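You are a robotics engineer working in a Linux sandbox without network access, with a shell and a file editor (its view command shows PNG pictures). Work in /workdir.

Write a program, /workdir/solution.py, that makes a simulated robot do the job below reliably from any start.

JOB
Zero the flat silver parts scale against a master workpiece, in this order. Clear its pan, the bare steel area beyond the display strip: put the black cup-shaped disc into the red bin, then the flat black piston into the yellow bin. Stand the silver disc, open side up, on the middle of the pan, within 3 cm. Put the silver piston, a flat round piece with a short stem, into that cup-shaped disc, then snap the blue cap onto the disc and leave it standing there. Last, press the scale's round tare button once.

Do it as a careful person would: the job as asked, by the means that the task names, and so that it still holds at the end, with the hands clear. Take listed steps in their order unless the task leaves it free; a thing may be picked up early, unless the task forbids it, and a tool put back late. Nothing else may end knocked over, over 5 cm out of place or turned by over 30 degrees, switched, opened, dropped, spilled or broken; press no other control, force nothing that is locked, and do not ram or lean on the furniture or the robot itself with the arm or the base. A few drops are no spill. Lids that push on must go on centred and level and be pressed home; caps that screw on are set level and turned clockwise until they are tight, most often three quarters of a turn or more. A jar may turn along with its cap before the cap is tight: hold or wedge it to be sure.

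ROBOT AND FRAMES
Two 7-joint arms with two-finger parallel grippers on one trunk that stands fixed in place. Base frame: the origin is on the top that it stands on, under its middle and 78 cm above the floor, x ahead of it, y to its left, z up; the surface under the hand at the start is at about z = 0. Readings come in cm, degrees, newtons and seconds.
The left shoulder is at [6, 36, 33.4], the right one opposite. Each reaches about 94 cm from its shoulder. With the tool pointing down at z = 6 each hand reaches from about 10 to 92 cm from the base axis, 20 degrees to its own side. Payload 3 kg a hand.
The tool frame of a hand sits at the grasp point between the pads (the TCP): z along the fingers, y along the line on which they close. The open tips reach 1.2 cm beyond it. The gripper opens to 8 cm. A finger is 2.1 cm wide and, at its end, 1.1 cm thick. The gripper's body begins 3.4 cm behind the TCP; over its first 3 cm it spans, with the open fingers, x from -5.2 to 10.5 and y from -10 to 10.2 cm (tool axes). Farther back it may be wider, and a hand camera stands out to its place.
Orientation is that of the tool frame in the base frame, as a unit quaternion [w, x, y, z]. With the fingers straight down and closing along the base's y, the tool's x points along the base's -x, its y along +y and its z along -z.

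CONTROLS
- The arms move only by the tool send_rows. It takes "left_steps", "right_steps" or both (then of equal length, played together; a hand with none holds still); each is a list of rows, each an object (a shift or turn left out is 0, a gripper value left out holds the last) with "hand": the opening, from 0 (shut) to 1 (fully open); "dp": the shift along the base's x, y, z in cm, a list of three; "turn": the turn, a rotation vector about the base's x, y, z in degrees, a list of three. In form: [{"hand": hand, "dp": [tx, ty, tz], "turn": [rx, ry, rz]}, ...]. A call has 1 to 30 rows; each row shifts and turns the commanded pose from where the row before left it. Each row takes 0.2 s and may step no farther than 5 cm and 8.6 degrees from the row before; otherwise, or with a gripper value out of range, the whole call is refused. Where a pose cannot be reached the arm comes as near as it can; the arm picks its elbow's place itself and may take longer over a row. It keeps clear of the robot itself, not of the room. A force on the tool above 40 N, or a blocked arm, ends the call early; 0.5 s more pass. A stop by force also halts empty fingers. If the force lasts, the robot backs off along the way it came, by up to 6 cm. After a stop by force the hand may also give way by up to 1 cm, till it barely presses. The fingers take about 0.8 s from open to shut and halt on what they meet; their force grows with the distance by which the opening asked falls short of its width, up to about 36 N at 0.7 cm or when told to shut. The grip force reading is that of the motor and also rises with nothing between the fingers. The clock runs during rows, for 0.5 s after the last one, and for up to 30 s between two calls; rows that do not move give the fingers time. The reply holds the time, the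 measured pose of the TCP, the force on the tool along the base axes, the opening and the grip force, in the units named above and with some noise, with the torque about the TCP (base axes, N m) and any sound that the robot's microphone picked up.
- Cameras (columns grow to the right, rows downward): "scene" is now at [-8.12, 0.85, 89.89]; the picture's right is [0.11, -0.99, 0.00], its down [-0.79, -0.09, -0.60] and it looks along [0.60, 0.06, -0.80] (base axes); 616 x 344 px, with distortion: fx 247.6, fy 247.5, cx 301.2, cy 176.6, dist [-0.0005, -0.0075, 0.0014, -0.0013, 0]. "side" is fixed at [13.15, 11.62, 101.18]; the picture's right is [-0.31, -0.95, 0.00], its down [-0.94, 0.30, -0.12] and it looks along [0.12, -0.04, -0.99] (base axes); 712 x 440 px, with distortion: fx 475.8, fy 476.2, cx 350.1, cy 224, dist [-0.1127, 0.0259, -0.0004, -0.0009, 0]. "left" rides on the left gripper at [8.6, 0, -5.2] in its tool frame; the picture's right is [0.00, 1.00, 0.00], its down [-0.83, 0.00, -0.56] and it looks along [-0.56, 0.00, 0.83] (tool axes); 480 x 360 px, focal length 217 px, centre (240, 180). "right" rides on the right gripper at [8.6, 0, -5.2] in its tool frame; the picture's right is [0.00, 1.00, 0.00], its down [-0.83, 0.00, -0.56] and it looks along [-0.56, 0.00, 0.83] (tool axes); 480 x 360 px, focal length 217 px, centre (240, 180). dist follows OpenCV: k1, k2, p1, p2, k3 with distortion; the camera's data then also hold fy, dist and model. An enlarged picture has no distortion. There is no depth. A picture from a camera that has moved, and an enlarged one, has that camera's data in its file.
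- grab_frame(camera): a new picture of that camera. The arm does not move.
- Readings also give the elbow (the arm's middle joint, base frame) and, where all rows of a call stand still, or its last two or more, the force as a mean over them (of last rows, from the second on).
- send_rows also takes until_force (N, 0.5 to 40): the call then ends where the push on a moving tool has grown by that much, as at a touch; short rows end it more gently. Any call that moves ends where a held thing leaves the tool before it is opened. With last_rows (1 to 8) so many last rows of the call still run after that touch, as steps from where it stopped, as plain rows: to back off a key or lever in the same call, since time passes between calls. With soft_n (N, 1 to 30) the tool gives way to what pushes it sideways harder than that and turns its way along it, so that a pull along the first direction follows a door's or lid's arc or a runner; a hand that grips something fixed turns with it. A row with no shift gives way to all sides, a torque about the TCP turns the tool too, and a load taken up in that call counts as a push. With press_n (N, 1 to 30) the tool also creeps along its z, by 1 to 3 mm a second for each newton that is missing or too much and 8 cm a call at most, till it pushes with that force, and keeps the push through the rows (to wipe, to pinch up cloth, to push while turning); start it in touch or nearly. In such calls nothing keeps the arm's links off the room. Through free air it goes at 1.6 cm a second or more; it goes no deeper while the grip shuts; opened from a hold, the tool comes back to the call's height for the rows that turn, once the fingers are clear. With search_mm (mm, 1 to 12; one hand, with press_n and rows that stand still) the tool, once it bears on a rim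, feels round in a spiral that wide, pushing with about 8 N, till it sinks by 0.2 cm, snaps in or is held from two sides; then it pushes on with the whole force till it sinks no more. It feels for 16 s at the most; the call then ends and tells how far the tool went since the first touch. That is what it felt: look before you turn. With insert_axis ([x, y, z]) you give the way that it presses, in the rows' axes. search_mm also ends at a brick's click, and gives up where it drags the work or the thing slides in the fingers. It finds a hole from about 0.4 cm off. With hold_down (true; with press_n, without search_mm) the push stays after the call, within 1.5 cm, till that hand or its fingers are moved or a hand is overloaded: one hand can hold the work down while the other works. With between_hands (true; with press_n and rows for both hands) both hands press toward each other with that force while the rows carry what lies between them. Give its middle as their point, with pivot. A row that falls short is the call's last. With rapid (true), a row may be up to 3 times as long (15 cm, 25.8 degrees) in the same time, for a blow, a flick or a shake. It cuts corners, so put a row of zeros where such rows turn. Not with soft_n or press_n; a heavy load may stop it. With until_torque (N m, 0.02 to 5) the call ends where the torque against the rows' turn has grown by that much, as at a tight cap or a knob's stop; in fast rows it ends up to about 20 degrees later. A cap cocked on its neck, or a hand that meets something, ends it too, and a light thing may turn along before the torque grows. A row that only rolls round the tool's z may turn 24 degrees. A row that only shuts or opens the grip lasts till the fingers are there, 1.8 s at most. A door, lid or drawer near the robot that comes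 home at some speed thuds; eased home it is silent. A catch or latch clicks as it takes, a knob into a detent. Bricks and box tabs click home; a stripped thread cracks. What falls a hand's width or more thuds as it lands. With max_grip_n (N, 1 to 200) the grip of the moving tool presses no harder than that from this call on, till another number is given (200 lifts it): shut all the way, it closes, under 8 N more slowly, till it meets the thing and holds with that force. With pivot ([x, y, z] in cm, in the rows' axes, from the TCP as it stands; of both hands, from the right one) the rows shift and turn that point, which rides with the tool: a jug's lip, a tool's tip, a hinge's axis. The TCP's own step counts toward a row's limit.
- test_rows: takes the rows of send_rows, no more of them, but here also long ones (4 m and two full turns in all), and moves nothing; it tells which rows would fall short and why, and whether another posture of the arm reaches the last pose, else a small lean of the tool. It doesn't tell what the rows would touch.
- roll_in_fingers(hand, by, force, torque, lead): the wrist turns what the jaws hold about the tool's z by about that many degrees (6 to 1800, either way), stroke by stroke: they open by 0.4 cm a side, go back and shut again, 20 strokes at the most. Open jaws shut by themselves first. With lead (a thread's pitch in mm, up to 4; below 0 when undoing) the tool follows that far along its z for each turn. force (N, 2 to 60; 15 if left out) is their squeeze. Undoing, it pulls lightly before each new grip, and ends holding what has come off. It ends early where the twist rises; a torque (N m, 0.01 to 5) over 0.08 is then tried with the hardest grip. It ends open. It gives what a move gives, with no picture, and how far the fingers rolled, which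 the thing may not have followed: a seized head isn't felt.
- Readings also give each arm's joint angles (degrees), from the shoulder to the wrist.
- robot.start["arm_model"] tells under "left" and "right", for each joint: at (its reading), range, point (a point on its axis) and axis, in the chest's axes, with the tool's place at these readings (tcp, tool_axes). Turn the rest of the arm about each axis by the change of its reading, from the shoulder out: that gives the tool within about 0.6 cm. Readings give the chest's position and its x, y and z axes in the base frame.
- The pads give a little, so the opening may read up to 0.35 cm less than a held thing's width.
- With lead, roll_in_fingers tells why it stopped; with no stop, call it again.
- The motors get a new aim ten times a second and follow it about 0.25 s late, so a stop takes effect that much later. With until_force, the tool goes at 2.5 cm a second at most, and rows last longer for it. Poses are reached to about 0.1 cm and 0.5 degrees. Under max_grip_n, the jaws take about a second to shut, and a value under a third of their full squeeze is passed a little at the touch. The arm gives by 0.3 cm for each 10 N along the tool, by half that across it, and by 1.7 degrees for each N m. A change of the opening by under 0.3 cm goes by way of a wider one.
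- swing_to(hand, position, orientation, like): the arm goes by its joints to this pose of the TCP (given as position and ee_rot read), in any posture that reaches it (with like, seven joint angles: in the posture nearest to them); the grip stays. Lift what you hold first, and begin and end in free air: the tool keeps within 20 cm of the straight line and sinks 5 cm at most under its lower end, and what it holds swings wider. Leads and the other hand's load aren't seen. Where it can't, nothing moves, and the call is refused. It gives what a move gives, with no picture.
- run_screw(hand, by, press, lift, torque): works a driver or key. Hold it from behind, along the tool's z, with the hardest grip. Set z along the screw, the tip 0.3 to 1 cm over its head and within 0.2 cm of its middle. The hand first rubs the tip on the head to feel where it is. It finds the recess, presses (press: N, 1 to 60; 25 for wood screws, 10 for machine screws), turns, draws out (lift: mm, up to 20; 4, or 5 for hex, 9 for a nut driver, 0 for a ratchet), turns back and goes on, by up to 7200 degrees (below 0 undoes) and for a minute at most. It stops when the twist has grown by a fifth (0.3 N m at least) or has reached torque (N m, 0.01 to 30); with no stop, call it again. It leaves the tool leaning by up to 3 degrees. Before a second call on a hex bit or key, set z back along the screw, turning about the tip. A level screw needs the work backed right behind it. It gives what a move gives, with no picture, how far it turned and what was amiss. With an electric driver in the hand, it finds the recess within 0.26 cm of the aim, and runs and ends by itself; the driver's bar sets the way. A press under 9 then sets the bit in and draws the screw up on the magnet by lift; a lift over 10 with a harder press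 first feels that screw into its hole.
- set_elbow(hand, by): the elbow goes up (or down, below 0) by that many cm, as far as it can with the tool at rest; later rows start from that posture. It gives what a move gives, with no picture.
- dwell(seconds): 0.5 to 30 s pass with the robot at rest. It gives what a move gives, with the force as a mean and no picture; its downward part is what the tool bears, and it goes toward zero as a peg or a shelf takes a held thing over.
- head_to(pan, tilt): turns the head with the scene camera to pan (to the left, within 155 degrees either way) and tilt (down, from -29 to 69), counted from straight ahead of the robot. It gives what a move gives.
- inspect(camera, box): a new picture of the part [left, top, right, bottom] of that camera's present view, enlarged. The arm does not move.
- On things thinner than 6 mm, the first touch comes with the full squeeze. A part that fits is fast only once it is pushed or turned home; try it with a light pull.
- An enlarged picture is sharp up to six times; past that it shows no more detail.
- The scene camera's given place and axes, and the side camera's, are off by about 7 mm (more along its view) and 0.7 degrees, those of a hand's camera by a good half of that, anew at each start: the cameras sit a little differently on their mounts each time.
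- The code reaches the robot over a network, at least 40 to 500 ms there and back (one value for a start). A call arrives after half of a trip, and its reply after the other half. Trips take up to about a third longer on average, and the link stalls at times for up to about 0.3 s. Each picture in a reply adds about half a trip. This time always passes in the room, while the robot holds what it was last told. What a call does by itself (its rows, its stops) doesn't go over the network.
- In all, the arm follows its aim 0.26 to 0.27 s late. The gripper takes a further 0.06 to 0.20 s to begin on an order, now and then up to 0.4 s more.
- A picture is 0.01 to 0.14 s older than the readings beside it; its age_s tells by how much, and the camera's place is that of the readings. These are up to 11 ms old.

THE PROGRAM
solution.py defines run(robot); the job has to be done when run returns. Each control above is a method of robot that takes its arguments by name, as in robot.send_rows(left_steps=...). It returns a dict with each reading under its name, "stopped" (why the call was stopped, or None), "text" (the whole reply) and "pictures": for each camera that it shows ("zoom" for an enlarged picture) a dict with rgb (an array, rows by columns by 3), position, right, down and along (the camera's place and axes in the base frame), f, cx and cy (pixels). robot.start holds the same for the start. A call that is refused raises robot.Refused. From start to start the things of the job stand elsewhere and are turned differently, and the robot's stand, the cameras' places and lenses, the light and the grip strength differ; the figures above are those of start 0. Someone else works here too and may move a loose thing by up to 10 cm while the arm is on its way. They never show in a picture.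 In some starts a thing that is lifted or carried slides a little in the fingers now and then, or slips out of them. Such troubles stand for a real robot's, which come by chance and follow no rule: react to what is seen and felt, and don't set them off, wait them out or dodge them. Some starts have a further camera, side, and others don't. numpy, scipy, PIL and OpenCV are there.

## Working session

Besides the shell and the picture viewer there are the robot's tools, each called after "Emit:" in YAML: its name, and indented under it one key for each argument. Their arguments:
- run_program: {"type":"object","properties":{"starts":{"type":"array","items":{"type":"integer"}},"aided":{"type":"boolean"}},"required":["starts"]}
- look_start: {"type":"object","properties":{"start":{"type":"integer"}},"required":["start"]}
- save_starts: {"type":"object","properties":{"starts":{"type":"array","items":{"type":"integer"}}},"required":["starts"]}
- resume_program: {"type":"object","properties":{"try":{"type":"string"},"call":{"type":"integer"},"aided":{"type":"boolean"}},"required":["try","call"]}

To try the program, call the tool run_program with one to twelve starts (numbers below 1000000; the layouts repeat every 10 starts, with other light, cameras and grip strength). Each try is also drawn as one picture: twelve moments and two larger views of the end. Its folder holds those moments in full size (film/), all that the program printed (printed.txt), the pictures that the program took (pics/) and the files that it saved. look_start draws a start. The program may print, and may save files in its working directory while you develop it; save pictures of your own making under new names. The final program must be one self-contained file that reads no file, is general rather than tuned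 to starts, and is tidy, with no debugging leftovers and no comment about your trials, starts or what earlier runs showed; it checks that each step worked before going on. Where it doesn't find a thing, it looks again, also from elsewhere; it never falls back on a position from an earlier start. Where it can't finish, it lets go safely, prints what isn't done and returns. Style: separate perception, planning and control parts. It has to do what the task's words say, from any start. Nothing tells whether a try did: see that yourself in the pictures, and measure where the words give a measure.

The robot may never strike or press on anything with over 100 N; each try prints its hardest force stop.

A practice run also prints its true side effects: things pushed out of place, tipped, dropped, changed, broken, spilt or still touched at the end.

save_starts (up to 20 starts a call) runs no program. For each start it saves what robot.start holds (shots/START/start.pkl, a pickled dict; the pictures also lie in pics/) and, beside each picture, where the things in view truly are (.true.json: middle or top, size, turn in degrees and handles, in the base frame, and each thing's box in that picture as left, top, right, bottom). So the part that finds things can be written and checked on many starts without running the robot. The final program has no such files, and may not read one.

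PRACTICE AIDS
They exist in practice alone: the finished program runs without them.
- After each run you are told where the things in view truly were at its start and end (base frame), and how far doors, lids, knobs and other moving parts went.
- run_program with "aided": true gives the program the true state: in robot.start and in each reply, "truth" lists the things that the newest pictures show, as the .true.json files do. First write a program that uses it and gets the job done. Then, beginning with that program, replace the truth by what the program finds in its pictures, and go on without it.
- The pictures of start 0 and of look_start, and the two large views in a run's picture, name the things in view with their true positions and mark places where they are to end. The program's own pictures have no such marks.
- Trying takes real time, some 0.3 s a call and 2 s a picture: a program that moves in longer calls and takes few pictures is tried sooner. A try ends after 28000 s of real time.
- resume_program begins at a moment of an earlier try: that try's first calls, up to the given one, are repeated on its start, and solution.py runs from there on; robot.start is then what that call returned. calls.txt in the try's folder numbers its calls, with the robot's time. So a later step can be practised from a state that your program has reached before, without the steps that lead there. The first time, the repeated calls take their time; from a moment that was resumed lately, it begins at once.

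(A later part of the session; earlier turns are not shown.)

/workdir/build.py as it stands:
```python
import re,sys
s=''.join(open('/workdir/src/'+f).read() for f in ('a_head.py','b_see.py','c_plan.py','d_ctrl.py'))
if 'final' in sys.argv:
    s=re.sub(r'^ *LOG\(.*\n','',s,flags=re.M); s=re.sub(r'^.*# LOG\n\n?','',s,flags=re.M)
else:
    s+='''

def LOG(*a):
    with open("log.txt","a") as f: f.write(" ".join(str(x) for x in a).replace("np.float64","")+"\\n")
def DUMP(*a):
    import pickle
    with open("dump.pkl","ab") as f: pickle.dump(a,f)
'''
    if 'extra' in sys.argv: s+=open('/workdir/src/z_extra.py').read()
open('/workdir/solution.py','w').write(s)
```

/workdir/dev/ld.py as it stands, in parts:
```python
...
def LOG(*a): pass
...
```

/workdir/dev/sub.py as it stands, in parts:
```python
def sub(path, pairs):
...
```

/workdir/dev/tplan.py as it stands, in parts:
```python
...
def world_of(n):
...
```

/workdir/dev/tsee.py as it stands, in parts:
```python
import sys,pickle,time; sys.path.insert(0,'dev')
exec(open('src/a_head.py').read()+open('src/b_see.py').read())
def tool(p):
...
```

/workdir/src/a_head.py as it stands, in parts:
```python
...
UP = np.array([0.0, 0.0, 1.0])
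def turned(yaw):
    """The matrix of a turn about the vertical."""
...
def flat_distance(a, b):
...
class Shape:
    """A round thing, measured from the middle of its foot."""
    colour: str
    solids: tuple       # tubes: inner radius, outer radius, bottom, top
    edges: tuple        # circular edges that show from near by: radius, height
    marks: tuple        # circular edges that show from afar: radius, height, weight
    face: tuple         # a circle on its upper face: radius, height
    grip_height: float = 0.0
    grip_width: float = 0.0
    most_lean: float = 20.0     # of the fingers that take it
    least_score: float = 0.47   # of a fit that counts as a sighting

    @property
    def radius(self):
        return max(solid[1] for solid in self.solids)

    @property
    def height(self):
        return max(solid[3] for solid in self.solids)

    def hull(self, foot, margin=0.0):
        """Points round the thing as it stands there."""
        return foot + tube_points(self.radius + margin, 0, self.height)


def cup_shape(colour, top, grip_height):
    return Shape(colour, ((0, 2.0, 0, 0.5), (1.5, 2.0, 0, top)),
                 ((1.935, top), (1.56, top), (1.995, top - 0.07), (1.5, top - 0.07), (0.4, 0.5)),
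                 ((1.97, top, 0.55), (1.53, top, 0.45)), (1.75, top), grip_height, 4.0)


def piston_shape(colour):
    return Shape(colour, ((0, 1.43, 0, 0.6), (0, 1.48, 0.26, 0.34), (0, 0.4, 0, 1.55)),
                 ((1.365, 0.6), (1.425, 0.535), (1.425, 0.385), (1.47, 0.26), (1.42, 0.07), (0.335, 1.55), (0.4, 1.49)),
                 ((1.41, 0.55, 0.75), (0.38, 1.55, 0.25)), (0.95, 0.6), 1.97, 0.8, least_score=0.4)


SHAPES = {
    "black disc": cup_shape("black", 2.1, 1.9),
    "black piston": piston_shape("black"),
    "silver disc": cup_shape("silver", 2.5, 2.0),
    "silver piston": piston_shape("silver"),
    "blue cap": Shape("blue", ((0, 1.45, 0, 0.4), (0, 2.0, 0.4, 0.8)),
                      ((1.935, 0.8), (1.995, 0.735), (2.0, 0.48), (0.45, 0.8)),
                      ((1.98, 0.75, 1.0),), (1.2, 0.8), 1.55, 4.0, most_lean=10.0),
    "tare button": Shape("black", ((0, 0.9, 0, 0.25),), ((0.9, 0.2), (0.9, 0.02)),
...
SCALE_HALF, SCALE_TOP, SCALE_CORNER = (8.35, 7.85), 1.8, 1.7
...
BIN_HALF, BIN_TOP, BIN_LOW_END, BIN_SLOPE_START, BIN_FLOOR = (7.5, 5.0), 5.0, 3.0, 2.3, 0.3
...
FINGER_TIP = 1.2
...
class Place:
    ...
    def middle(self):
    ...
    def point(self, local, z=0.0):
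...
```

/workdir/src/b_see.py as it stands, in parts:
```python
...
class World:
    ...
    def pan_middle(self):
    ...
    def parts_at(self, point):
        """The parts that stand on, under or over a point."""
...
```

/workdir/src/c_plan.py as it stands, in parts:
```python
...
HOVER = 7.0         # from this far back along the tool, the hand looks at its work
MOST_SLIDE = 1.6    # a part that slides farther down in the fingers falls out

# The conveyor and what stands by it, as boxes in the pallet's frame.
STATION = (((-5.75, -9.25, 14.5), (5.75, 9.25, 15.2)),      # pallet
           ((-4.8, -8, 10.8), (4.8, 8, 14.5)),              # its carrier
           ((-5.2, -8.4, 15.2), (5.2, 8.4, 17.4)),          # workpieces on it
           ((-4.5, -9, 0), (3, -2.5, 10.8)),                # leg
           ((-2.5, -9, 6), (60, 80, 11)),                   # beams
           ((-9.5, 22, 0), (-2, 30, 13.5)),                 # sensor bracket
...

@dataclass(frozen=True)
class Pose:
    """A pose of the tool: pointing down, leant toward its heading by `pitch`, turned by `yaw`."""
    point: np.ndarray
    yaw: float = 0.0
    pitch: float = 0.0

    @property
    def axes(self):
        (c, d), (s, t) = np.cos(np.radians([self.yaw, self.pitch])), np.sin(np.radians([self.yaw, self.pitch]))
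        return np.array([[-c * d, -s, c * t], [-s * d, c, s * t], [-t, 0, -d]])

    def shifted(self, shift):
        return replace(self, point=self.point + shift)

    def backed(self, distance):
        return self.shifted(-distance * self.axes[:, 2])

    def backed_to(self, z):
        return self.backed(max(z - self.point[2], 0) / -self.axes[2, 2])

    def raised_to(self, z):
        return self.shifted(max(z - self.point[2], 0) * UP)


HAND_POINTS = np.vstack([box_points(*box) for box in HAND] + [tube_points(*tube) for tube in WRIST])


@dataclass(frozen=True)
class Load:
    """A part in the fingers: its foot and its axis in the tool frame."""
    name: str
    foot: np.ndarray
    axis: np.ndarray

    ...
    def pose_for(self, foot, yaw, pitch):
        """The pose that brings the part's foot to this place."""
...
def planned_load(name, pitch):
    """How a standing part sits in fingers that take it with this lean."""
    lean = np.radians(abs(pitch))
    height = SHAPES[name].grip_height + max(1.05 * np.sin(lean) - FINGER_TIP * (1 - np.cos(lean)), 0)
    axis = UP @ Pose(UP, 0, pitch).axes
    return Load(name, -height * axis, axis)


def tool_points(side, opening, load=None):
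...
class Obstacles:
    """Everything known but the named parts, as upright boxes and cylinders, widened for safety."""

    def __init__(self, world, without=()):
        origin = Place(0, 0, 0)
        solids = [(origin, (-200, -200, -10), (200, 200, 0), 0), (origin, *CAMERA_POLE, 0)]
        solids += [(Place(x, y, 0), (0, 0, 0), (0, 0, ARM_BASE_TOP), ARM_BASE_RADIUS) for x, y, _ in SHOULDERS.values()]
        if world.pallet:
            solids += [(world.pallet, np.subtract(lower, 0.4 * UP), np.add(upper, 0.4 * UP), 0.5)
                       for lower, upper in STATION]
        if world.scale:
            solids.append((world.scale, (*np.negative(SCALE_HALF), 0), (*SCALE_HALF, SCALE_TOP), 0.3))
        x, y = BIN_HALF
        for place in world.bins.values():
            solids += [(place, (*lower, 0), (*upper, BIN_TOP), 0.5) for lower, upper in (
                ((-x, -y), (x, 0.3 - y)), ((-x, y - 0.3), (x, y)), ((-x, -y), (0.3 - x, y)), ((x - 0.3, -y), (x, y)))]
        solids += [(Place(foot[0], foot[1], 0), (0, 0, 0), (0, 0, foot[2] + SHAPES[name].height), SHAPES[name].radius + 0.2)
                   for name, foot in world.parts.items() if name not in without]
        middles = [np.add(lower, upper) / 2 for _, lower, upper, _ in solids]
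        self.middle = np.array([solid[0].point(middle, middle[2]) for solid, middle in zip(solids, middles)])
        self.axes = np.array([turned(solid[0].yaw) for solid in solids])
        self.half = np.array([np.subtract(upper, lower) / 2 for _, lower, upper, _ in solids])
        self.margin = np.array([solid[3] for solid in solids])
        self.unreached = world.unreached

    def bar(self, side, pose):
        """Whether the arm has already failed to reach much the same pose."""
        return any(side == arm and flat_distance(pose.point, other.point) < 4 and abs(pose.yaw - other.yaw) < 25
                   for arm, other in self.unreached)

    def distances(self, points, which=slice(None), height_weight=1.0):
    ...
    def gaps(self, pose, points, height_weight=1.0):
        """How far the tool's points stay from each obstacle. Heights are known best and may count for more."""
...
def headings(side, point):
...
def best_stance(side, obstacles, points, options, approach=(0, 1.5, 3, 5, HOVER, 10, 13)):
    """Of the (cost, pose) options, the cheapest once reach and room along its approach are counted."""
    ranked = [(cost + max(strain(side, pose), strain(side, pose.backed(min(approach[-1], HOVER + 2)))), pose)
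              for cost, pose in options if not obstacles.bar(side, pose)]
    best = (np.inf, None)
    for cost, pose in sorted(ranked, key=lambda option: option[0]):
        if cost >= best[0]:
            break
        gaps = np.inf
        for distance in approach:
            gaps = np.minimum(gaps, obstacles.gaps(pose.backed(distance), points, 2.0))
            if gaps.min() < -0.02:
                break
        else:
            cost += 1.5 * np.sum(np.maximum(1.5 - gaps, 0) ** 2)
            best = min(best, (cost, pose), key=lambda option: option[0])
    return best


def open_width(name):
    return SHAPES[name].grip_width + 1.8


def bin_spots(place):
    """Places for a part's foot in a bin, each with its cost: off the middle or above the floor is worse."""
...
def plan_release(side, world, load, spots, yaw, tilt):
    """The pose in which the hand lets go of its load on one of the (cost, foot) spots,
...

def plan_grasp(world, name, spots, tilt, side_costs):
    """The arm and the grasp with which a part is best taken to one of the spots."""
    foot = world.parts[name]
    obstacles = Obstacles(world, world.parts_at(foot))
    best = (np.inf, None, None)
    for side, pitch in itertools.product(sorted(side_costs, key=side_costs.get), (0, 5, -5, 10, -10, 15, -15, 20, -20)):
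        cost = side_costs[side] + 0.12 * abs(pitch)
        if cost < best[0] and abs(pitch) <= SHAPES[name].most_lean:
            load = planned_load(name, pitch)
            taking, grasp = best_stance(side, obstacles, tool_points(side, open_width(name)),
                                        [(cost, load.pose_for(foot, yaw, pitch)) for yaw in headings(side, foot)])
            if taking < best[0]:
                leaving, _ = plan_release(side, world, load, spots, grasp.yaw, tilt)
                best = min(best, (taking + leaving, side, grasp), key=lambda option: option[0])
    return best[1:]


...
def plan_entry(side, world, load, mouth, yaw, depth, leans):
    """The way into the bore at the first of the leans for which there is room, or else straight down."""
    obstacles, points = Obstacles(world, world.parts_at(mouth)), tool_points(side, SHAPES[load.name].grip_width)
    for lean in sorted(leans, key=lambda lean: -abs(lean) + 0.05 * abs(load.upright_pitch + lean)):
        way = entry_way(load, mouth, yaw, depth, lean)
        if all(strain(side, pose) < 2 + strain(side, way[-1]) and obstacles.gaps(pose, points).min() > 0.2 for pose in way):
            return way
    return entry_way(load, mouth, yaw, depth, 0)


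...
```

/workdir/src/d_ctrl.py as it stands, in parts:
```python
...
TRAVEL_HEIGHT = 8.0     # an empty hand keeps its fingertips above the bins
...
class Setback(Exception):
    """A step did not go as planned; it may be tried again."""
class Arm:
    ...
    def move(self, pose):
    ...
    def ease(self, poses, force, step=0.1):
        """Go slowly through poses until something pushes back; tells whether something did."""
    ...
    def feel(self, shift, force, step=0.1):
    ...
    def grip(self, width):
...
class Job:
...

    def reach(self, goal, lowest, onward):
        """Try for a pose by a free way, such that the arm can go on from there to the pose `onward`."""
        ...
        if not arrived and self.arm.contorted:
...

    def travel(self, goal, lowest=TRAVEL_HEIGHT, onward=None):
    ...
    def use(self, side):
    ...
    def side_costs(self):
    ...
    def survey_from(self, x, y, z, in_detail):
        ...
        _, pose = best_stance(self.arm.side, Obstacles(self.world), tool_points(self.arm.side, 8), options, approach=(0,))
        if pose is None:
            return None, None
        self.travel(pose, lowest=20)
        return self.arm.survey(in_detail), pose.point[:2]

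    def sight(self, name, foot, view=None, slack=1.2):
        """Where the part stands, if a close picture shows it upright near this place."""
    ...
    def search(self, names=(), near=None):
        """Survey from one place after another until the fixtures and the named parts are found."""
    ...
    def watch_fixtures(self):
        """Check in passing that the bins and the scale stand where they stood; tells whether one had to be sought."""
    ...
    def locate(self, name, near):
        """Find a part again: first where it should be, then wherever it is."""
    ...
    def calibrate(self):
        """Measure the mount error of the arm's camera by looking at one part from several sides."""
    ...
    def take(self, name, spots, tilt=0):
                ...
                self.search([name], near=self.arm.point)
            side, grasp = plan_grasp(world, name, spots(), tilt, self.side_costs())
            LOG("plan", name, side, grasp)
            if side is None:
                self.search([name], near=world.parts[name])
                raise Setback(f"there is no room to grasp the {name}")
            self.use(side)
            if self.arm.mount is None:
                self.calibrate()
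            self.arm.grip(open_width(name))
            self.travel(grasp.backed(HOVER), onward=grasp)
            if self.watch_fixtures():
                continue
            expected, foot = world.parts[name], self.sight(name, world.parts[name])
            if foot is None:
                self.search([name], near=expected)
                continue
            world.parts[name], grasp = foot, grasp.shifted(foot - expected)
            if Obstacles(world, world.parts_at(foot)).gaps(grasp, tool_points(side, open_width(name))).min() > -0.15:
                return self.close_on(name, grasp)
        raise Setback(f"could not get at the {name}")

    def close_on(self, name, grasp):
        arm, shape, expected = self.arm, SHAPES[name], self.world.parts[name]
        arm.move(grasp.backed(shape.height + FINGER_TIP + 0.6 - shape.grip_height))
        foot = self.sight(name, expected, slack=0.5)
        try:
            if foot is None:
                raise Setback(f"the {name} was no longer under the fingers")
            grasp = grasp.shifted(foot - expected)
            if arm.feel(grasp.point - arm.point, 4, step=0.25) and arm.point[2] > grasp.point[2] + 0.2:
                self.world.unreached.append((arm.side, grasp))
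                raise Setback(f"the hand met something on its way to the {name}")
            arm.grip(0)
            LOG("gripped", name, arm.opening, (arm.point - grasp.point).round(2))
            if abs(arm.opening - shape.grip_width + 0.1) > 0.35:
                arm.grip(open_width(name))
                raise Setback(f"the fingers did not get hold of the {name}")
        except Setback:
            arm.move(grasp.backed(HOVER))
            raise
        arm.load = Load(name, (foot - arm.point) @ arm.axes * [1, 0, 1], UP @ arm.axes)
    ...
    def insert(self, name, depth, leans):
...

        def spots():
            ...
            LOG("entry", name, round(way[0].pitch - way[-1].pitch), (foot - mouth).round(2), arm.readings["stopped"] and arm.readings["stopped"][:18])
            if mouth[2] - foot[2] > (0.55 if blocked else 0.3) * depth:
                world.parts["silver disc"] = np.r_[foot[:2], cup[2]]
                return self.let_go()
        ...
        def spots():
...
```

```bash
cd /workdir; cat dev/sub.py; echo ----; cat dev/tplan.py; echo ----; cat dev/tmc.py; echo ----; cat dev/tmc2.py; echo ----; cat dev/summ.sh; echo; cat dev/ld.py; cat src/z_extra.py
```

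```text
def sub(path, pairs):
    s=open(path).read()
    for a,b in pairs:
        assert s.count(a)==1, (s.count(a), a)
        s=s.replace(a,b)
    open(path,'w').write(s)
----
exec(open('/workdir/dev/ld.py').read())
import json,time
def truth(n):
    T={}
    for f in glob.glob(f'/workdir/shots/{n}/pics/*.true.json'):
        for t in json.load(open(f))['things']:
            c=t.get('centre') or t.get('top'); nm=t['name']
            if nm=='disc' and c[2]<6: nm='black disc' if t['size'][2]<2.3 else 'silver disc'
            elif nm=='piston' and c[2]<6: nm='black piston' if c[2]>2 else 'silver piston'
            elif nm=='cap': nm='blue cap'
            T[nm]=t
    return T
def world_of(n):
    T={**truth(n+10),**truth(n)}; w=World()
    p=T['parts scale pan']['top']; w.scale=Place(p[0]-1.8,p[1],0)
    p=T['pallet plate']['centre']; w.pallet=Place(p[0],p[1],0)
    for c,k in (('red','rejects bin'),('yellow','pistons bin')):
        w.bins[c]=Place(*T[k]['centre'][:2],T[k]['yaw'])
    for k in SHAPES:
        if k in T: w.parts[k]=np.array([*T[k]['centre'][:2],T[k]['foot_top_z'][0]])
    return w
def f(p): return 'None' if p is None else f"({p.point[0]:.0f},{p.point[1]:.0f},{p.point[2]:.1f} y{p.yaw:.0f} p{p.pitch:.0f})"
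if __name__=='__main__':
  for n in map(int,sys.argv[1:]):
    try: w=world_of(n)
    except KeyError as e: print(n,'missing',e); continue
    t0=time.time(); cur='right'; out=[plan_camera_check('right',w,6)[0]]
    for name,spots,tilt,ab in (('black disc',lambda:bin_spots(w.bins['red']),20,6.9),('black piston',lambda:bin_spots(w.bins['yellow']),20,6.9),('silver disc',lambda:[(0,w.pan_middle())],0,1.9),('silver piston',lambda:[(0,w.pan_middle()+2.5*UP)],0,1.9),('blue cap',lambda:[(0,w.pan_middle()+2.5*UP)],0,1.9)):
        if name not in w.parts: out.append(name+' unknown'); continue
        side,g=plan_grasp(w,name,spots(),tilt,{s:3.0*(s!=cur) for s in SHOULDERS})
        if side is None: out.append(name+' NO GRASP'); del w.parts[name]; continue
        cur=side; load=planned_load(name,g.pitch); del w.parts[name]
        c,r=plan_release(side,w,load,spots(),g.yaw,tilt)
        route=next(plan_routes(side,w,SHAPES[name].grip_width,load,g,r.shifted(ab*UP),min(g.point[2],r.point[2])+.7),None)
        out.append(f"{side[0]}{f(g)}>{f(r)} top {'NOWAY' if not route else round(max(p.point[2] for p in route),1)}")
        if name=='silver disc': w.parts[name]=w.pan_middle()
    s,p=plan_press(w,w.scale.point(TARE_BUTTON,2.05),0,{s:3.0*(s!=cur) for s in SHOULDERS})
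    print(n,round(time.time()-t0),' | '.join(out),'| tare',s,f(p))
----
import sys
src=open('/workdir/dev/tplan.py').read().split("if __name__")[0]; exec(src)
import time
def feasible(w,name,spare,leans):
    foot=w.parts[name]; obs=Obstacles(w,w.parts_at(foot))
    for pitch in leans:
        for side in ('right','left'):
            load=planned_load(name,pitch); pts=tool_points(side,SHAPES[name].grip_width+spare)
            for yaw in headings(side,foot):
                pose=load.pose_for(foot,yaw,pitch)
                if max(strain(side,pose),strain(side,pose.backed(9)))<np.inf and all(obs.gaps(pose.backed(d),pts,2.0).min()>-0.02 for d in (0,1.5,3,5,7,10,13)): return side,yaw,pitch
if __name__=='__main__':
  for n in map(int,sys.argv[1:]):
    w=world_of(n); rng=np.random.default_rng(n)
    if 'blue cap' not in w.parts: w.parts['blue cap']=np.array({3:(29.5,-6,0),4:(32,-6.6,0)}[n])
    for name in ('black disc','black piston','silver disc','silver piston','blue cap'):
        home=w.parts[name]; res=[]
        while len(res)<16:
            a=rng.uniform(0,2*np.pi); p=home+rng.uniform(4,10)*np.array([np.cos(a),np.sin(a),0])
            r=SHAPES[name].radius
            if home[2]>1 and not w.scale.covers(p,SCALE_HALF,-r): continue
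            if w.in_bins(p): continue
            if Obstacles(w,[name]).distances(p[None]+0.5*UP,height_weight=100).min()<r+0.5: continue
            w.parts[name]=p
            m=10 if name=='blue cap' else 20
            std=[q for q in (0,5,-5,10,-10,15,-15,20,-20) if abs(q)<=m]
            if feasible(w,name,1.8,std): res.append('.')
            elif feasible(w,name,0.9,std): res.append('n')
            elif feasible(w,name,0.9,[q for q in (15,-15,20,-20,25,-25,30,-30) if abs(q)>m]): res.append('L')
            else: res.append(f'X({p[0]:.0f},{p[1]:.0f})')
        print(n,name,home.round(0),''.join(res),flush=True)
        del w.parts[name]
        if name=='silver disc': w.parts[name]=w.pan_middle()
----
import sys
src=open('/workdir/dev/tplan.py').read().split("if __name__")[0]; exec(src)
names=['table','pole','baseL','baseR','pallet','carrier','work','leg','beams','bracket','panel','estop','scale']+['red']*4+['yellow']*4+['part']*5
cases=[(2,'silver piston',42,1),(3,'silver piston',42,6),(4,'silver piston',40,12),(6,'silver piston',42,6),(6,'silver piston',40,15),(6,'silver piston',41,2),(7,'silver piston',52,7),(7,'silver piston',50.7,1),(0,'silver piston',52,8),(5,'silver piston',47,2),(8,'silver piston',44,8),(9,'silver piston',52,5),
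(3,'silver disc',15.3,21.6),(3,'silver disc',13,23),(3,'silver disc',16,26),(6,'blue cap',42,1),(6,'blue cap',44,-4),(0,'blue cap',47,-3),(7,'blue cap',55,-8)]
for n,name,x,y in cases[int(sys.argv[1])::2]:
    w=world_of(n)
    for k in ('black disc','black piston'): del w.parts[k]
    if name!='silver disc': w.parts['silver disc']=w.pan_middle()
    if name=='blue cap': del w.parts['silver piston']
    foot=w.parts[name]=np.array([x,y,0.]); obs=Obstacles(w,[name]); res=[]
    for side in ('right','left'):
        pts=tool_points(side,SHAPES[name].grip_width+0.9)
        for pitch in range(-45,46,5):
            load=planned_load(name,pitch)
            for yaw in headings(side,foot):
                pose=load.pose_for(foot,yaw,pitch)
                if strain(side,pose)<np.inf:
                    g=obs.gaps(pose,pts,2.0); res.append((g.min(),side,yaw,pitch,names[g.argmin()],pose,pts))
    res.sort(key=lambda r:-r[0]); out=[]
    for g,side,yaw,pitch,nm,pose,pts in res[:3]:
        G=np.min([obs.gaps(pose.backed(d),pts,2.0) for d in (1.5,3,5,7)],0); G2=np.min([obs.gaps(pose.backed(d),pts,2.0) for d in (10,13)],0)
        out.append(f"{side[0]} y{yaw:.0f} p{pitch} {g:.1f} {nm} (appr {G.min():.1f} {names[G.argmin()]}, {G2.min():.1f})")
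    print(n,name,x,y,' | '.join(out),flush=True)
----
#!/bin/bash
for d in runs/$1_*; do echo "== $d"; grep -E "^(entry|SETBACK|TEST|no way|UNWIND|poked|pressed|tare|seated|TEXT)" $d/log.txt | cut -c1-${2:-210}; done

import pickle,glob,sys
import numpy as np
def LOG(*a): pass
def DUMP(*a): pass
for f in ('a_head.py','b_see.py','c_plan.py','d_ctrl.py'): exec(open('/workdir/src/'+f).read())
def dumps(run):
    out=[]
    try:
        with open(f'/workdir/runs/{run}/dump.pkl','rb') as f:
            while True:
                try: out.append(pickle.load(f))
                except EOFError: break
    except FileNotFoundError: pass
    return out

def run(robot):
    import pickle
    job = Job(robot); R, L = job.arms['right'], job.arms['left']
    L.move(L.pose.raised_to(32)); L.move(PARKED['left'])
    R.move(Pose(np.array([36.,-5,30]),30,0))
    R.move(Pose(np.array([26.,8,14]),70,0))
    rng=np.random.default_rng(0); out=[]
    for k in range(420):
        if k<260:
            a=np.radians(rng.uniform(-85,-25)); d=rng.uniform(12,22); p=np.array([6+d*np.cos(a),36+d*np.sin(a),2.0])
        else:
            p=np.array([rng.uniform(6,16),rng.uniform(-3,16),2.0])
        yaw=rng.uniform(-20,240); pitch=rng.choice([0,0,-15,15,-30,30])
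        pose=Pose(p,yaw,pitch)
        away=np.array([26.,8,9])
        way=[Pose(away,(yaw+70)/2,pitch/2),Pose(away,yaw,pitch),pose.backed(7),pose]
        t=robot.test_rows(right_steps=R.rows_through(way,100,200))['text']
        out.append((p,yaw,pitch,t))
    pickle.dump(out,open('probe.pkl','wb'))
```

```bash
cd /workdir; cp -r src dev/src_031; cat > /tmp/e1.py <<'EOF'
exec(open('/workdir/dev/sub.py').read())
sub('src/a_head.py',[
("""    grip_height: float = 0.0
    grip_width: float = 0.0
    most_lean: float = 20.0     # of the fingers that take it
""","""    grip_height: float = 0.0
    grip_width: float = 0.0
    tip_height: float = 0.0     # no corner of a finger that takes it goes lower
    usual_lean: float = 20.0    # of the fingers that take it, at most
"""),
("(1.75, top), grip_height, 4.0)","(1.75, top), grip_height, 4.0, 0.7)"),
("(0.95, 0.6), 1.97, 0.8, least_score=0.4)","(0.95, 0.6), 1.97, 0.8, 0.77, least_score=0.4)"),
("1.55, 4.0, most_lean=10.0)","1.55, 4.0, 0.25, usual_lean=10.0)"),
])
sub('src/c_plan.py',[
("""MOST_SLIDE = 1.6    # a part that slides farther down in the fingers falls out
""","""MOST_SLIDE = 1.6    # a part that slides farther down in the fingers falls out
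MARGIN = 0.5        # kept round what has been seen, where there is room for it
"""),
("""    lean = np.radians(abs(pitch))
    height = SHAPES[name].grip_height + max(1.05 * np.sin(lean) - FINGER_TIP * (1 - np.cos(lean)), 0)
""","""    shape, lean = SHAPES[name], np.radians(abs(pitch))
    height = max(shape.grip_height, shape.tip_height + FINGER_TIP * np.cos(lean) + 1.05 * np.sin(lean))
"""),
("def __init__(self, world, without=()):","def __init__(self, world, without=(), margin=MARGIN):"),
("""            solids += [(world.pallet, np.subtract(lower, 0.4 * UP), np.add(upper, 0.4 * UP), 0.5)
                       for lower, upper in STATION]""","""            solids += [(world.pallet, lower - 0.8 * margin * UP, upper + 0.8 * margin * UP, margin)
                       for lower, upper in STATION]"""),
("(*SCALE_HALF, SCALE_TOP), 0.3))","(*SCALE_HALF, SCALE_TOP), 0.6 * margin))"),
("(*upper, BIN_TOP), 0.5) for","(*upper, BIN_TOP), margin) for"),
("""        return any(side == arm and flat_distance(pose.point, other.point) < 4 and abs(pose.yaw - other.yaw) < 25
                   for arm, other in self.unreached)""","""        return any(side == arm and flat_distance(pose.point, other.point) < 4
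                   and abs(pose.yaw - other.yaw) < 15 and abs(pose.pitch - other.pitch) < 8
                   for arm, other in self.unreached)"""),
("""def open_width(name):
    return SHAPES[name].grip_width + 1.8


""",""),
("""def plan_grasp(world, name, spots, tilt, side_costs):
    \"\"\"The arm and the grasp with which a part is best taken to one of the spots.\"\"\"
    foot = world.parts[name]
    obstacles = Obstacles(world, world.parts_at(foot))
    best = (np.inf, None, None)
    for side, pitch in itertools.product(sorted(side_costs, key=side_costs.get), (0, 5, -5, 10, -10, 15, -15, 20, -20)):
        cost = side_costs[side] + 0.12 * abs(pitch)
        if cost < best[0] and abs(pitch) <= SHAPES[name].most_lean:
            load = planned_load(name, pitch)
            taking, grasp = best_stance(side, obstacles, tool_points(side, open_width(name)),
                                        [(cost, load.pose_for(foot, yaw, pitch)) for yaw in headings(side, foot)])
            if taking < best[0]:
                leaving, _ = plan_release(side, world, load, spots, grasp.yaw, tilt)
                best = min(best, (taking + leaving, side, grasp), key=lambda option: option[0])
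    return best[1:]
""","""@dataclass(frozen=True)
class Grasp:
    \"\"\"Which hand takes a part, in which pose, how far opened, and with what margin round obstacles.\"\"\"
    side: str
    pose: Pose
    opening: float
    margin: float

    def is_free(self, world, foot):
        obstacles = Obstacles(world, world.parts_at(foot), self.margin)
        return obstacles.gaps(self.pose, tool_points(self.side, self.opening)).min() > -0.3 * self.margin - 0.02


def plan_grasp(world, name, spots, tilt, side_costs):
    \"\"\"The grasp with which a part is best taken to one of the spots, or None. Where it is cramped,
    the fingers open less, the hand leans more and the margins shrink.\"\"\"
    shape, foot = SHAPES[name], world.parts[name]
    for spare, more_lean, margin in ((1.8, 0, MARGIN), (0.9, 10, MARGIN), (0.8, 10, 0.15)):
        obstacles, opening = Obstacles(world, world.parts_at(foot), margin), shape.grip_width + spare
        pitches = sorted(np.arange(-shape.usual_lean - more_lean, shape.usual_lean + more_lean + 1, 5), key=abs)
        least, best = np.inf, None
        for side, pitch in itertools.product(sorted(side_costs, key=side_costs.get), pitches):
            cost, load = side_costs[side] + 0.12 * abs(pitch), planned_load(name, pitch)
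            if cost < least:
                options = [(cost, load.pose_for(foot, yaw, pitch)) for yaw in headings(side, foot)]
                cost, pose = best_stance(side, obstacles, tool_points(side, opening), options)
            if cost < least:
                cost += plan_release(side, world, load, spots, pose.yaw, tilt)[0]
            if cost < least:
                least, best = cost, Grasp(side, pose, opening, margin)
        if best:
            return best
    return None
"""),
("""    obstacles, points = Obstacles(world, world.parts_at(mouth)), tool_points(side, SHAPES[load.name].grip_width)
    for lean in sorted(leans, key=lambda lean: -abs(lean) + 0.05 * abs(load.upright_pitch + lean)):
""","""    def cost(lean):
        \"\"\"A large lean is best, and one that draws the cup toward the pan's middle.\"\"\"
        outward = np.sign(lean) * turned(yaw)[:, 0] @ (world.pan_middle() - mouth)
        return -abs(lean) + 0.05 * abs(load.upright_pitch + lean) + 0.5 * outward

    obstacles, points = Obstacles(world, world.parts_at(mouth)), tool_points(side, SHAPES[load.name].grip_width)
    for lean in sorted(leans, key=cost):
"""),
])
sub('src/d_ctrl.py',[
("""    def reach(self, goal, lowest, onward):""","""    def reach(self, goal, lowest=TRAVEL_HEIGHT, onward=None):"""),
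("""        if pose is None:
            return None, None
        self.travel(pose, lowest=20)
""","""        if pose is None or not self.reach(pose, lowest=20):
            return None, None
"""),
("""            side, grasp = plan_grasp(world, name, spots(), tilt, self.side_costs())
            LOG("plan", name, side, grasp)
            if side is None:
                self.search([name], near=world.parts[name])
                raise Setback(f"there is no room to grasp the {name}")
            self.use(side)
            if self.arm.mount is None:
                self.calibrate()
            self.arm.grip(open_width(name))
            self.travel(grasp.backed(HOVER), onward=grasp)
            if self.watch_fixtures():
                continue
            expected, foot = world.parts[name], self.sight(name, world.parts[name])
            if foot is None:
                self.search([name], near=expected)
                continue
            world.parts[name], grasp = foot, grasp.shifted(foot - expected)
            if Obstacles(world, world.parts_at(foot)).gaps(grasp, tool_points(side, open_width(name))).min() > -0.15:
                return self.close_on(name, grasp)
        raise Setback(f"could not get at the {name}")

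    def close_on(self, name, grasp):
        arm, shape, expected = self.arm, SHAPES[name], self.world.parts[name]
        arm.move(grasp.backed(shape.height + FINGER_TIP + 0.6 - shape.grip_height))
        foot = self.sight(name, expected, slack=0.5)
        try:
            if foot is None:
                raise Setback(f"the {name} was no longer under the fingers")
            grasp = grasp.shifted(foot - expected)
            if arm.feel(grasp.point - arm.point, 4, step=0.25) and arm.point[2] > grasp.point[2] + 0.2:
                self.world.unreached.append((arm.side, grasp))
                raise Setback(f"the hand met something on its way to the {name}")
            arm.grip(0)
            LOG("gripped", name, arm.opening, (arm.point - grasp.point).round(2))
            if abs(arm.opening - shape.grip_width + 0.1) > 0.35:
                arm.grip(open_width(name))
                raise Setback(f"the fingers did not get hold of the {name}")
        except Setback:
            arm.move(grasp.backed(HOVER))
            raise
""","""            expected, grasp = world.parts[name], plan_grasp(world, name, spots(), tilt, self.side_costs())
            LOG("plan", name, grasp)
            if grasp is None:
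                self.locate(name, near=expected)
                raise Setback(f"there is no room to grasp the {name}")
            self.use(grasp.side)
            if self.arm.mount is None:
                self.calibrate()
                continue
            self.arm.grip(grasp.opening)
            if not self.reach(grasp.pose.backed(HOVER), onward=grasp.pose) or self.watch_fixtures():
                continue
            foot = self.sight(name, expected)
            if foot is None:
                self.search([name], near=expected)
                continue
            world.parts[name], grasp = foot, replace(grasp, pose=grasp.pose.shifted(foot - expected))
            if grasp.is_free(world, foot):
                return self.close_on(name, grasp.pose, grasp.opening)
        raise Setback(f"could not get at the {name}")

    def close_on(self, name, pose, opening):
        arm, shape, expected = self.arm, SHAPES[name], self.world.parts[name]

        def approach(goal, step):
            if arm.ease([goal], 4, step) and arm.point[2] > goal.point[2] + 0.2:
                self.world.unreached.append((arm.side, goal))
                raise Setback(f"the hand met something on its way to the {name}")

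        try:
            approach(pose.backed(shape.height + FINGER_TIP + 0.6 - shape.grip_height), 0.5)
            foot = self.sight(name, expected, slack=0.5)
            if foot is None:
                raise Setback(f"the {name} was no longer under the fingers")
            approach(pose.shifted(foot - expected), 0.25)
            arm.grip(0)
            LOG("gripped", name, arm.opening, (arm.point - pose.point - foot + expected).round(2))
            if abs(arm.opening - shape.grip_width + 0.1) > 0.35:
                arm.grip(opening)
                raise Setback(f"the fingers did not get hold of the {name}")
        except Setback:
            arm.move(pose.backed(HOVER))
            raise
"""),
("""            if mouth[2] - foot[2] > (0.55 if blocked else 0.3) * depth:
""","""            fingers_allow = arm.load.foot @ -arm.load.axis - FINGER_TIP + 0.05
            if mouth[2] - foot[2] > (0.55 if blocked else 0.3) * min(depth, fingers_allow):
"""),
])
EOF
python /tmp/e1.py
sed -i "s/side,g=plan_grasp(w,name,spots(),tilt,{s:3.0\*(s!=cur) for s in SHOULDERS})/G=plan_grasp(w,name,spots(),tilt,{s:3.0*(s!=cur) for s in SHOULDERS}); side,g=(G.side,G.pose) if G else (None,None)/" dev/tplan.py
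(python dev/tplan.py 0 1 2 3 4 & python dev/tplan.py 5 6 7 8 9; wait) 2>&1 | cut -c1-420
```

```text
0 36 black disc | r(31,7,3.8 y60 p5)>(40,31,4.3 y30 p5) top 11.2 | r(36,13,3.8 y60 p0)>(50,-14,2.3 y30 p0) top 9.2 | r(25,22,2.0 y60 p0)>(33,10,3.8 y60 p0) top 6.2 | r(48,10,2.1 y0 p5)>(33,10,6.4 y0 p5) top 9.8 | r(42,-2,1.6 y110 p0)>(33,10,5.8 y110 p0) top 9.2 | tare right (25,5,3.2 y60 p0)
1 29 silver disc | r(26,-6,3.8 y60 p-5)>(30,31,3.3 y80 p-5) top 10.2 | l(31,4,3.8 y-50 p0)>(36,-24,2.3 y-60 p0) top 9.2 | r(24,16,2.0 y70 p0)>(28,-0,3.8 y70 p0) top 6.2 | r(39,4,2.0 y20 p0)>(28,-0,6.3 y20 p0) top 9.7 | r(37,-12,1.6 y80 p0)>(28,-0,5.8 y80 p0) top 9.2 | tare left (20,-6,3.2 y-70 p0)
2 30 silver disc | r(26,-9,3.9 y50 p-10)>(28,19,3.4 y30 p-10) top 10.3 | r(24,-3,3.9 y60 p-5)>(41,-29,2.4 y50 p-5) top 9.3 | r(16,10,2.0 y60 p-5)>(23,-5,3.8 y60 p-5) top 6.2 | r(36,-1,2.1 y0 p-5)>(23,-5,6.4 y50 p-5) top 9.8 | l(32,-17,1.6 y-80 p0)>(23,-5,5.8 y-80 p0) top 9.2 | tare left (15,-10,3.2 y-80 p0)
3 22 black disc | r(25,3,3.7 y60 p0)>(26,27,2.2 y100 p0) top 9.1 | r(24,10,3.9 y70 p-5)>(41,-27,2.4 y20 p-5) top 9.3 | r(18,17,2.0 y90 p5)>(21,6,3.8 y90 p5) top 6.2 | r(37,4,2.0 y0 p0)>(21,6,6.3 y10 p0) top 9.7 | blue cap unknown | tare right (13,1,3.2 y180 p0)
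4 47 black disc | r(22,0,3.7 y70 p0)>(32,23,4.2 y80 p0) top 11.1 | r(18,7,4.0 y70 p-15)>(38,-29,3.5 y50 p-15) top 10.4 | r(16,18,2.0 y110 p0)>(23,6,3.8 y110 p0) top 6.2 | r(36,7,2.0 y-20 p0)>(23,6,6.3 y10 p0) top 9.7 | blue cap unknown | tare right (15,0,3.2 y40 p0)
5 37 silver disc | r(32,-8,3.7 y50 p0)>(29,24,2.2 y100 p0) top 9.1 | r(26,0,4.0 y60 p-15)>(39,-35,4.5 y40 p-15) top 11.4 | r(14,10,2.0 y80 p0)>(28,-3,3.8 y80 p0) top 6.2 | r(39,8,2.0 y10 p0)>(28,-3,6.3 y10 p0) top 9.7 | r(37,-15,1.6 y70 p-5)>(28,-3,5.8 y70 p-5) top 9.2 | tare left (20,-8,3.2 y-70 p0)
6 138 black disc | r(27,1,4.0 y0 p20)>(38,29,4.5 y40 p30) top 11.4 | r(35,6,3.8 y10 p0)>(42,-18,2.3 y10 p0) top 10.0 | r(20,18,2.0 y80 p0)>(32,6,3.8 y90 p0) top 6.2 | r(40,10,2.3 y-10 p20)>(32,6,6.6 y0 p20) top 10.0 | r(40,-6,1.6 y90 p0)>(32,6,5.8 y90 p0) top 9.2 | tare right (24,1,3.2 y60 p0)
7 10 black disc | r(41,1,3.7 y70 p0)>(38,28,2.2 y90 p0) top 9.1 | r(37,7,3.8 y50 p0)>(48,-24,2.3 y50 p0) top 9.2 | r(35,14,2.0 y70 p0)>(37,1,3.8 y70 p0) top 6.2 | r(47,10,2.1 y0 p5)>(37,1,6.4 y0 p5) top 9.8 | r(45,-11,1.6 y70 p0)>(37,1,5.8 y70 p0) top 9.2 | tare right (29,-4,3.2 y50 p0)
8 44 silver disc | r(22,-13,3.9 y50 p-15)>(24,19,3.4 y100 p-15) top 10.3 | l(23,-4,3.8 y-70 p0)>(27,-36,2.3 y-50 p0) top 9.2 | l(15,6,2.0 y-110 p-5)>(23,-8,3.8 y-110 p-5) top 6.2 | l(40,1,2.3 y0 p20)>(23,-8,6.6 y0 p20) top 10.0 | l(32,-20,1.6 y-60 p0)>(23,-8,5.8 y-60 p0) top 9.2 | tare left (15,-13,3.2 y-80 p0)
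9 46 silver disc | r(31,-11,3.9 y50 p-10)>(32,23,2.3 y30 p0) top 9.2 | r(30,-3,3.8 y50 p0)>(40,-39,4.2 y0 p-10) top 11.1 | r(29,10,2.0 y70 p0)>(28,-8,3.8 y70 p0) top 6.2 | r(45,0,2.3 y0 p20)>(28,-8,6.6 y-40 p20) top 10.0 | r(37,-20,1.6 y-10 p-10)>(28,-8,5.9 y0 p-10) top 9.3 | tare left (20,-13,3.2 y-70 p0)
```

```bash
cd /workdir; python - <<'EOF'
exec(open('/workdir/dev/sub.py').read())
sub('src/d_ctrl.py',[("""                self.calibrate()
                continue
            self.arm.grip(grasp.opening)""","""                self.calibrate()
            self.arm.grip(grasp.opening)""")])
EOF
cat > /tmp/p6.py <<'EOF'
import sys
src=open('/workdir/dev/tplan.py').read().split("if __name__")[0]; exec(src)
import cProfile,pstats
w=world_of(6); print(w.parts, w.pallet, w.bins)
print(len(tool_points('right',4)))
for name,spots,tilt in (('black disc',bin_spots(w.bins['red']),20),('black piston',bin_spots(w.bins['yellow']),20)):
    t=time.time(); pr=cProfile.Profile(); pr.enable()
    print(plan_grasp(w,name,spots,tilt,{'right':0,'left':3}), time.time()-t); pr.disable()
    pstats.Stats(pr).sort_stats('cumtime').print_stats(9)
    del w.parts[name]
EOF
python /tmp/p6.py | grep -v '^$' | cut -c1-200
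```

```text
{'black disc': array([26.9,  1.2,  1.8]), 'black piston': array([35.4,  6. ,  1.8]), 'silver disc': array([19.7, 17.7,  0. ]), 'silver piston': array([40.5, 10. ,  0. ]), 'blue cap': array([40.5, -6. 
1436
Grasp(side='right', pose=Pose(point=array([26.9      ,  1.2      ,  3.9867523]), yaw=np.float64(0.0), pitch=np.float64(20.0)), opening=5.8, margin=0.5) 124.01780533790588
         4191834 function calls (4191830 primitive calls) in 123.183 seconds
   Ordered by: cumulative time
   List reduced from 150 to 9 due to restriction <9>
   ncalls  tottime  percall  cumtime  percall filename:lineno(function)
        1    0.041    0.041  124.018  124.018 <string>:218(plan_grasp)
       18    0.815    0.045  123.277    6.849 <string>:196(plan_release)
       36    1.598    0.044  120.073    3.335 <string>:161(best_stance)
    27312    4.753    0.000   98.223    0.004 <string>:133(gaps)
    54624   88.754    0.002   88.754    0.002 <string>:126(distances)
    95760    3.876    0.000   11.265    0.000 <string>:145(strain)
   273474    8.547    0.000   10.237    0.000 <string>:40(axes)
   102504    1.293    0.000   10.123    0.000 <string>:48(backed)
   102504    0.616    0.000    3.865    0.000 <string>:45(shifted)
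Grasp(side='right', pose=Pose(point=array([35.4 ,  6.  ,  3.77]), yaw=np.float64(10.0), pitch=np.float64(0.0)), opening=2.6, margin=0.5) 0.698864221572876
         183496 function calls (183492 primitive calls) in 0.678 seconds
   Ordered by: cumulative time
   List reduced from 150 to 9 due to restriction <9>
   ncalls  tottime  percall  cumtime  percall filename:lineno(function)
        1    0.001    0.001    0.699    0.699 <string>:218(plan_grasp)
        1    0.048    0.048    0.622    0.622 <string>:196(plan_release)
        2    0.014    0.007    0.470    0.235 <string>:161(best_stance)
     5320    0.102    0.000    0.300    0.000 <string>:145(strain)
    10787    0.159    0.000    0.195    0.000 <string>:40(axes)
     2660    0.036    0.000    0.131    0.000 <string>:77(pose_for)
     2746    0.011    0.000    0.084    0.000 <string>:48(backed)
       43    0.004    0.000    0.063    0.001 <string>:133(gaps)
```

```bash
cd /workdir; python - <<'EOF'
exec(open('/workdir/dev/sub.py').read())
sub('src/c_plan.py',[("""        gaps = np.inf
        for distance in approach:
            gaps = np.minimum(gaps, obstacles.gaps(pose.backed(distance), points, 2.0))
""","""        gaps = np.inf
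        for some, distance in itertools.product((points[::13], points), approach):
            gaps = np.minimum(gaps, obstacles.gaps(pose.backed(distance), some, 2.0))
""")])
EOF
python /tmp/p6.py | grep Grasp | cut -c1-200; python build.py; python -m pyflakes solution.py 2>/dev/null | head
```

```text
Grasp(side='right', pose=Pose(point=array([26.9      ,  1.2      ,  3.9867523]), yaw=np.float64(0.0), pitch=np.float64(20.0)), opening=5.8, margin=0.5) 51.11249756813049
Grasp(side='right', pose=Pose(point=array([35.4 ,  6.  ,  3.77]), yaw=np.float64(10.0), pitch=np.float64(0.0)), opening=2.6, margin=0.5) 1.38625168800354
```

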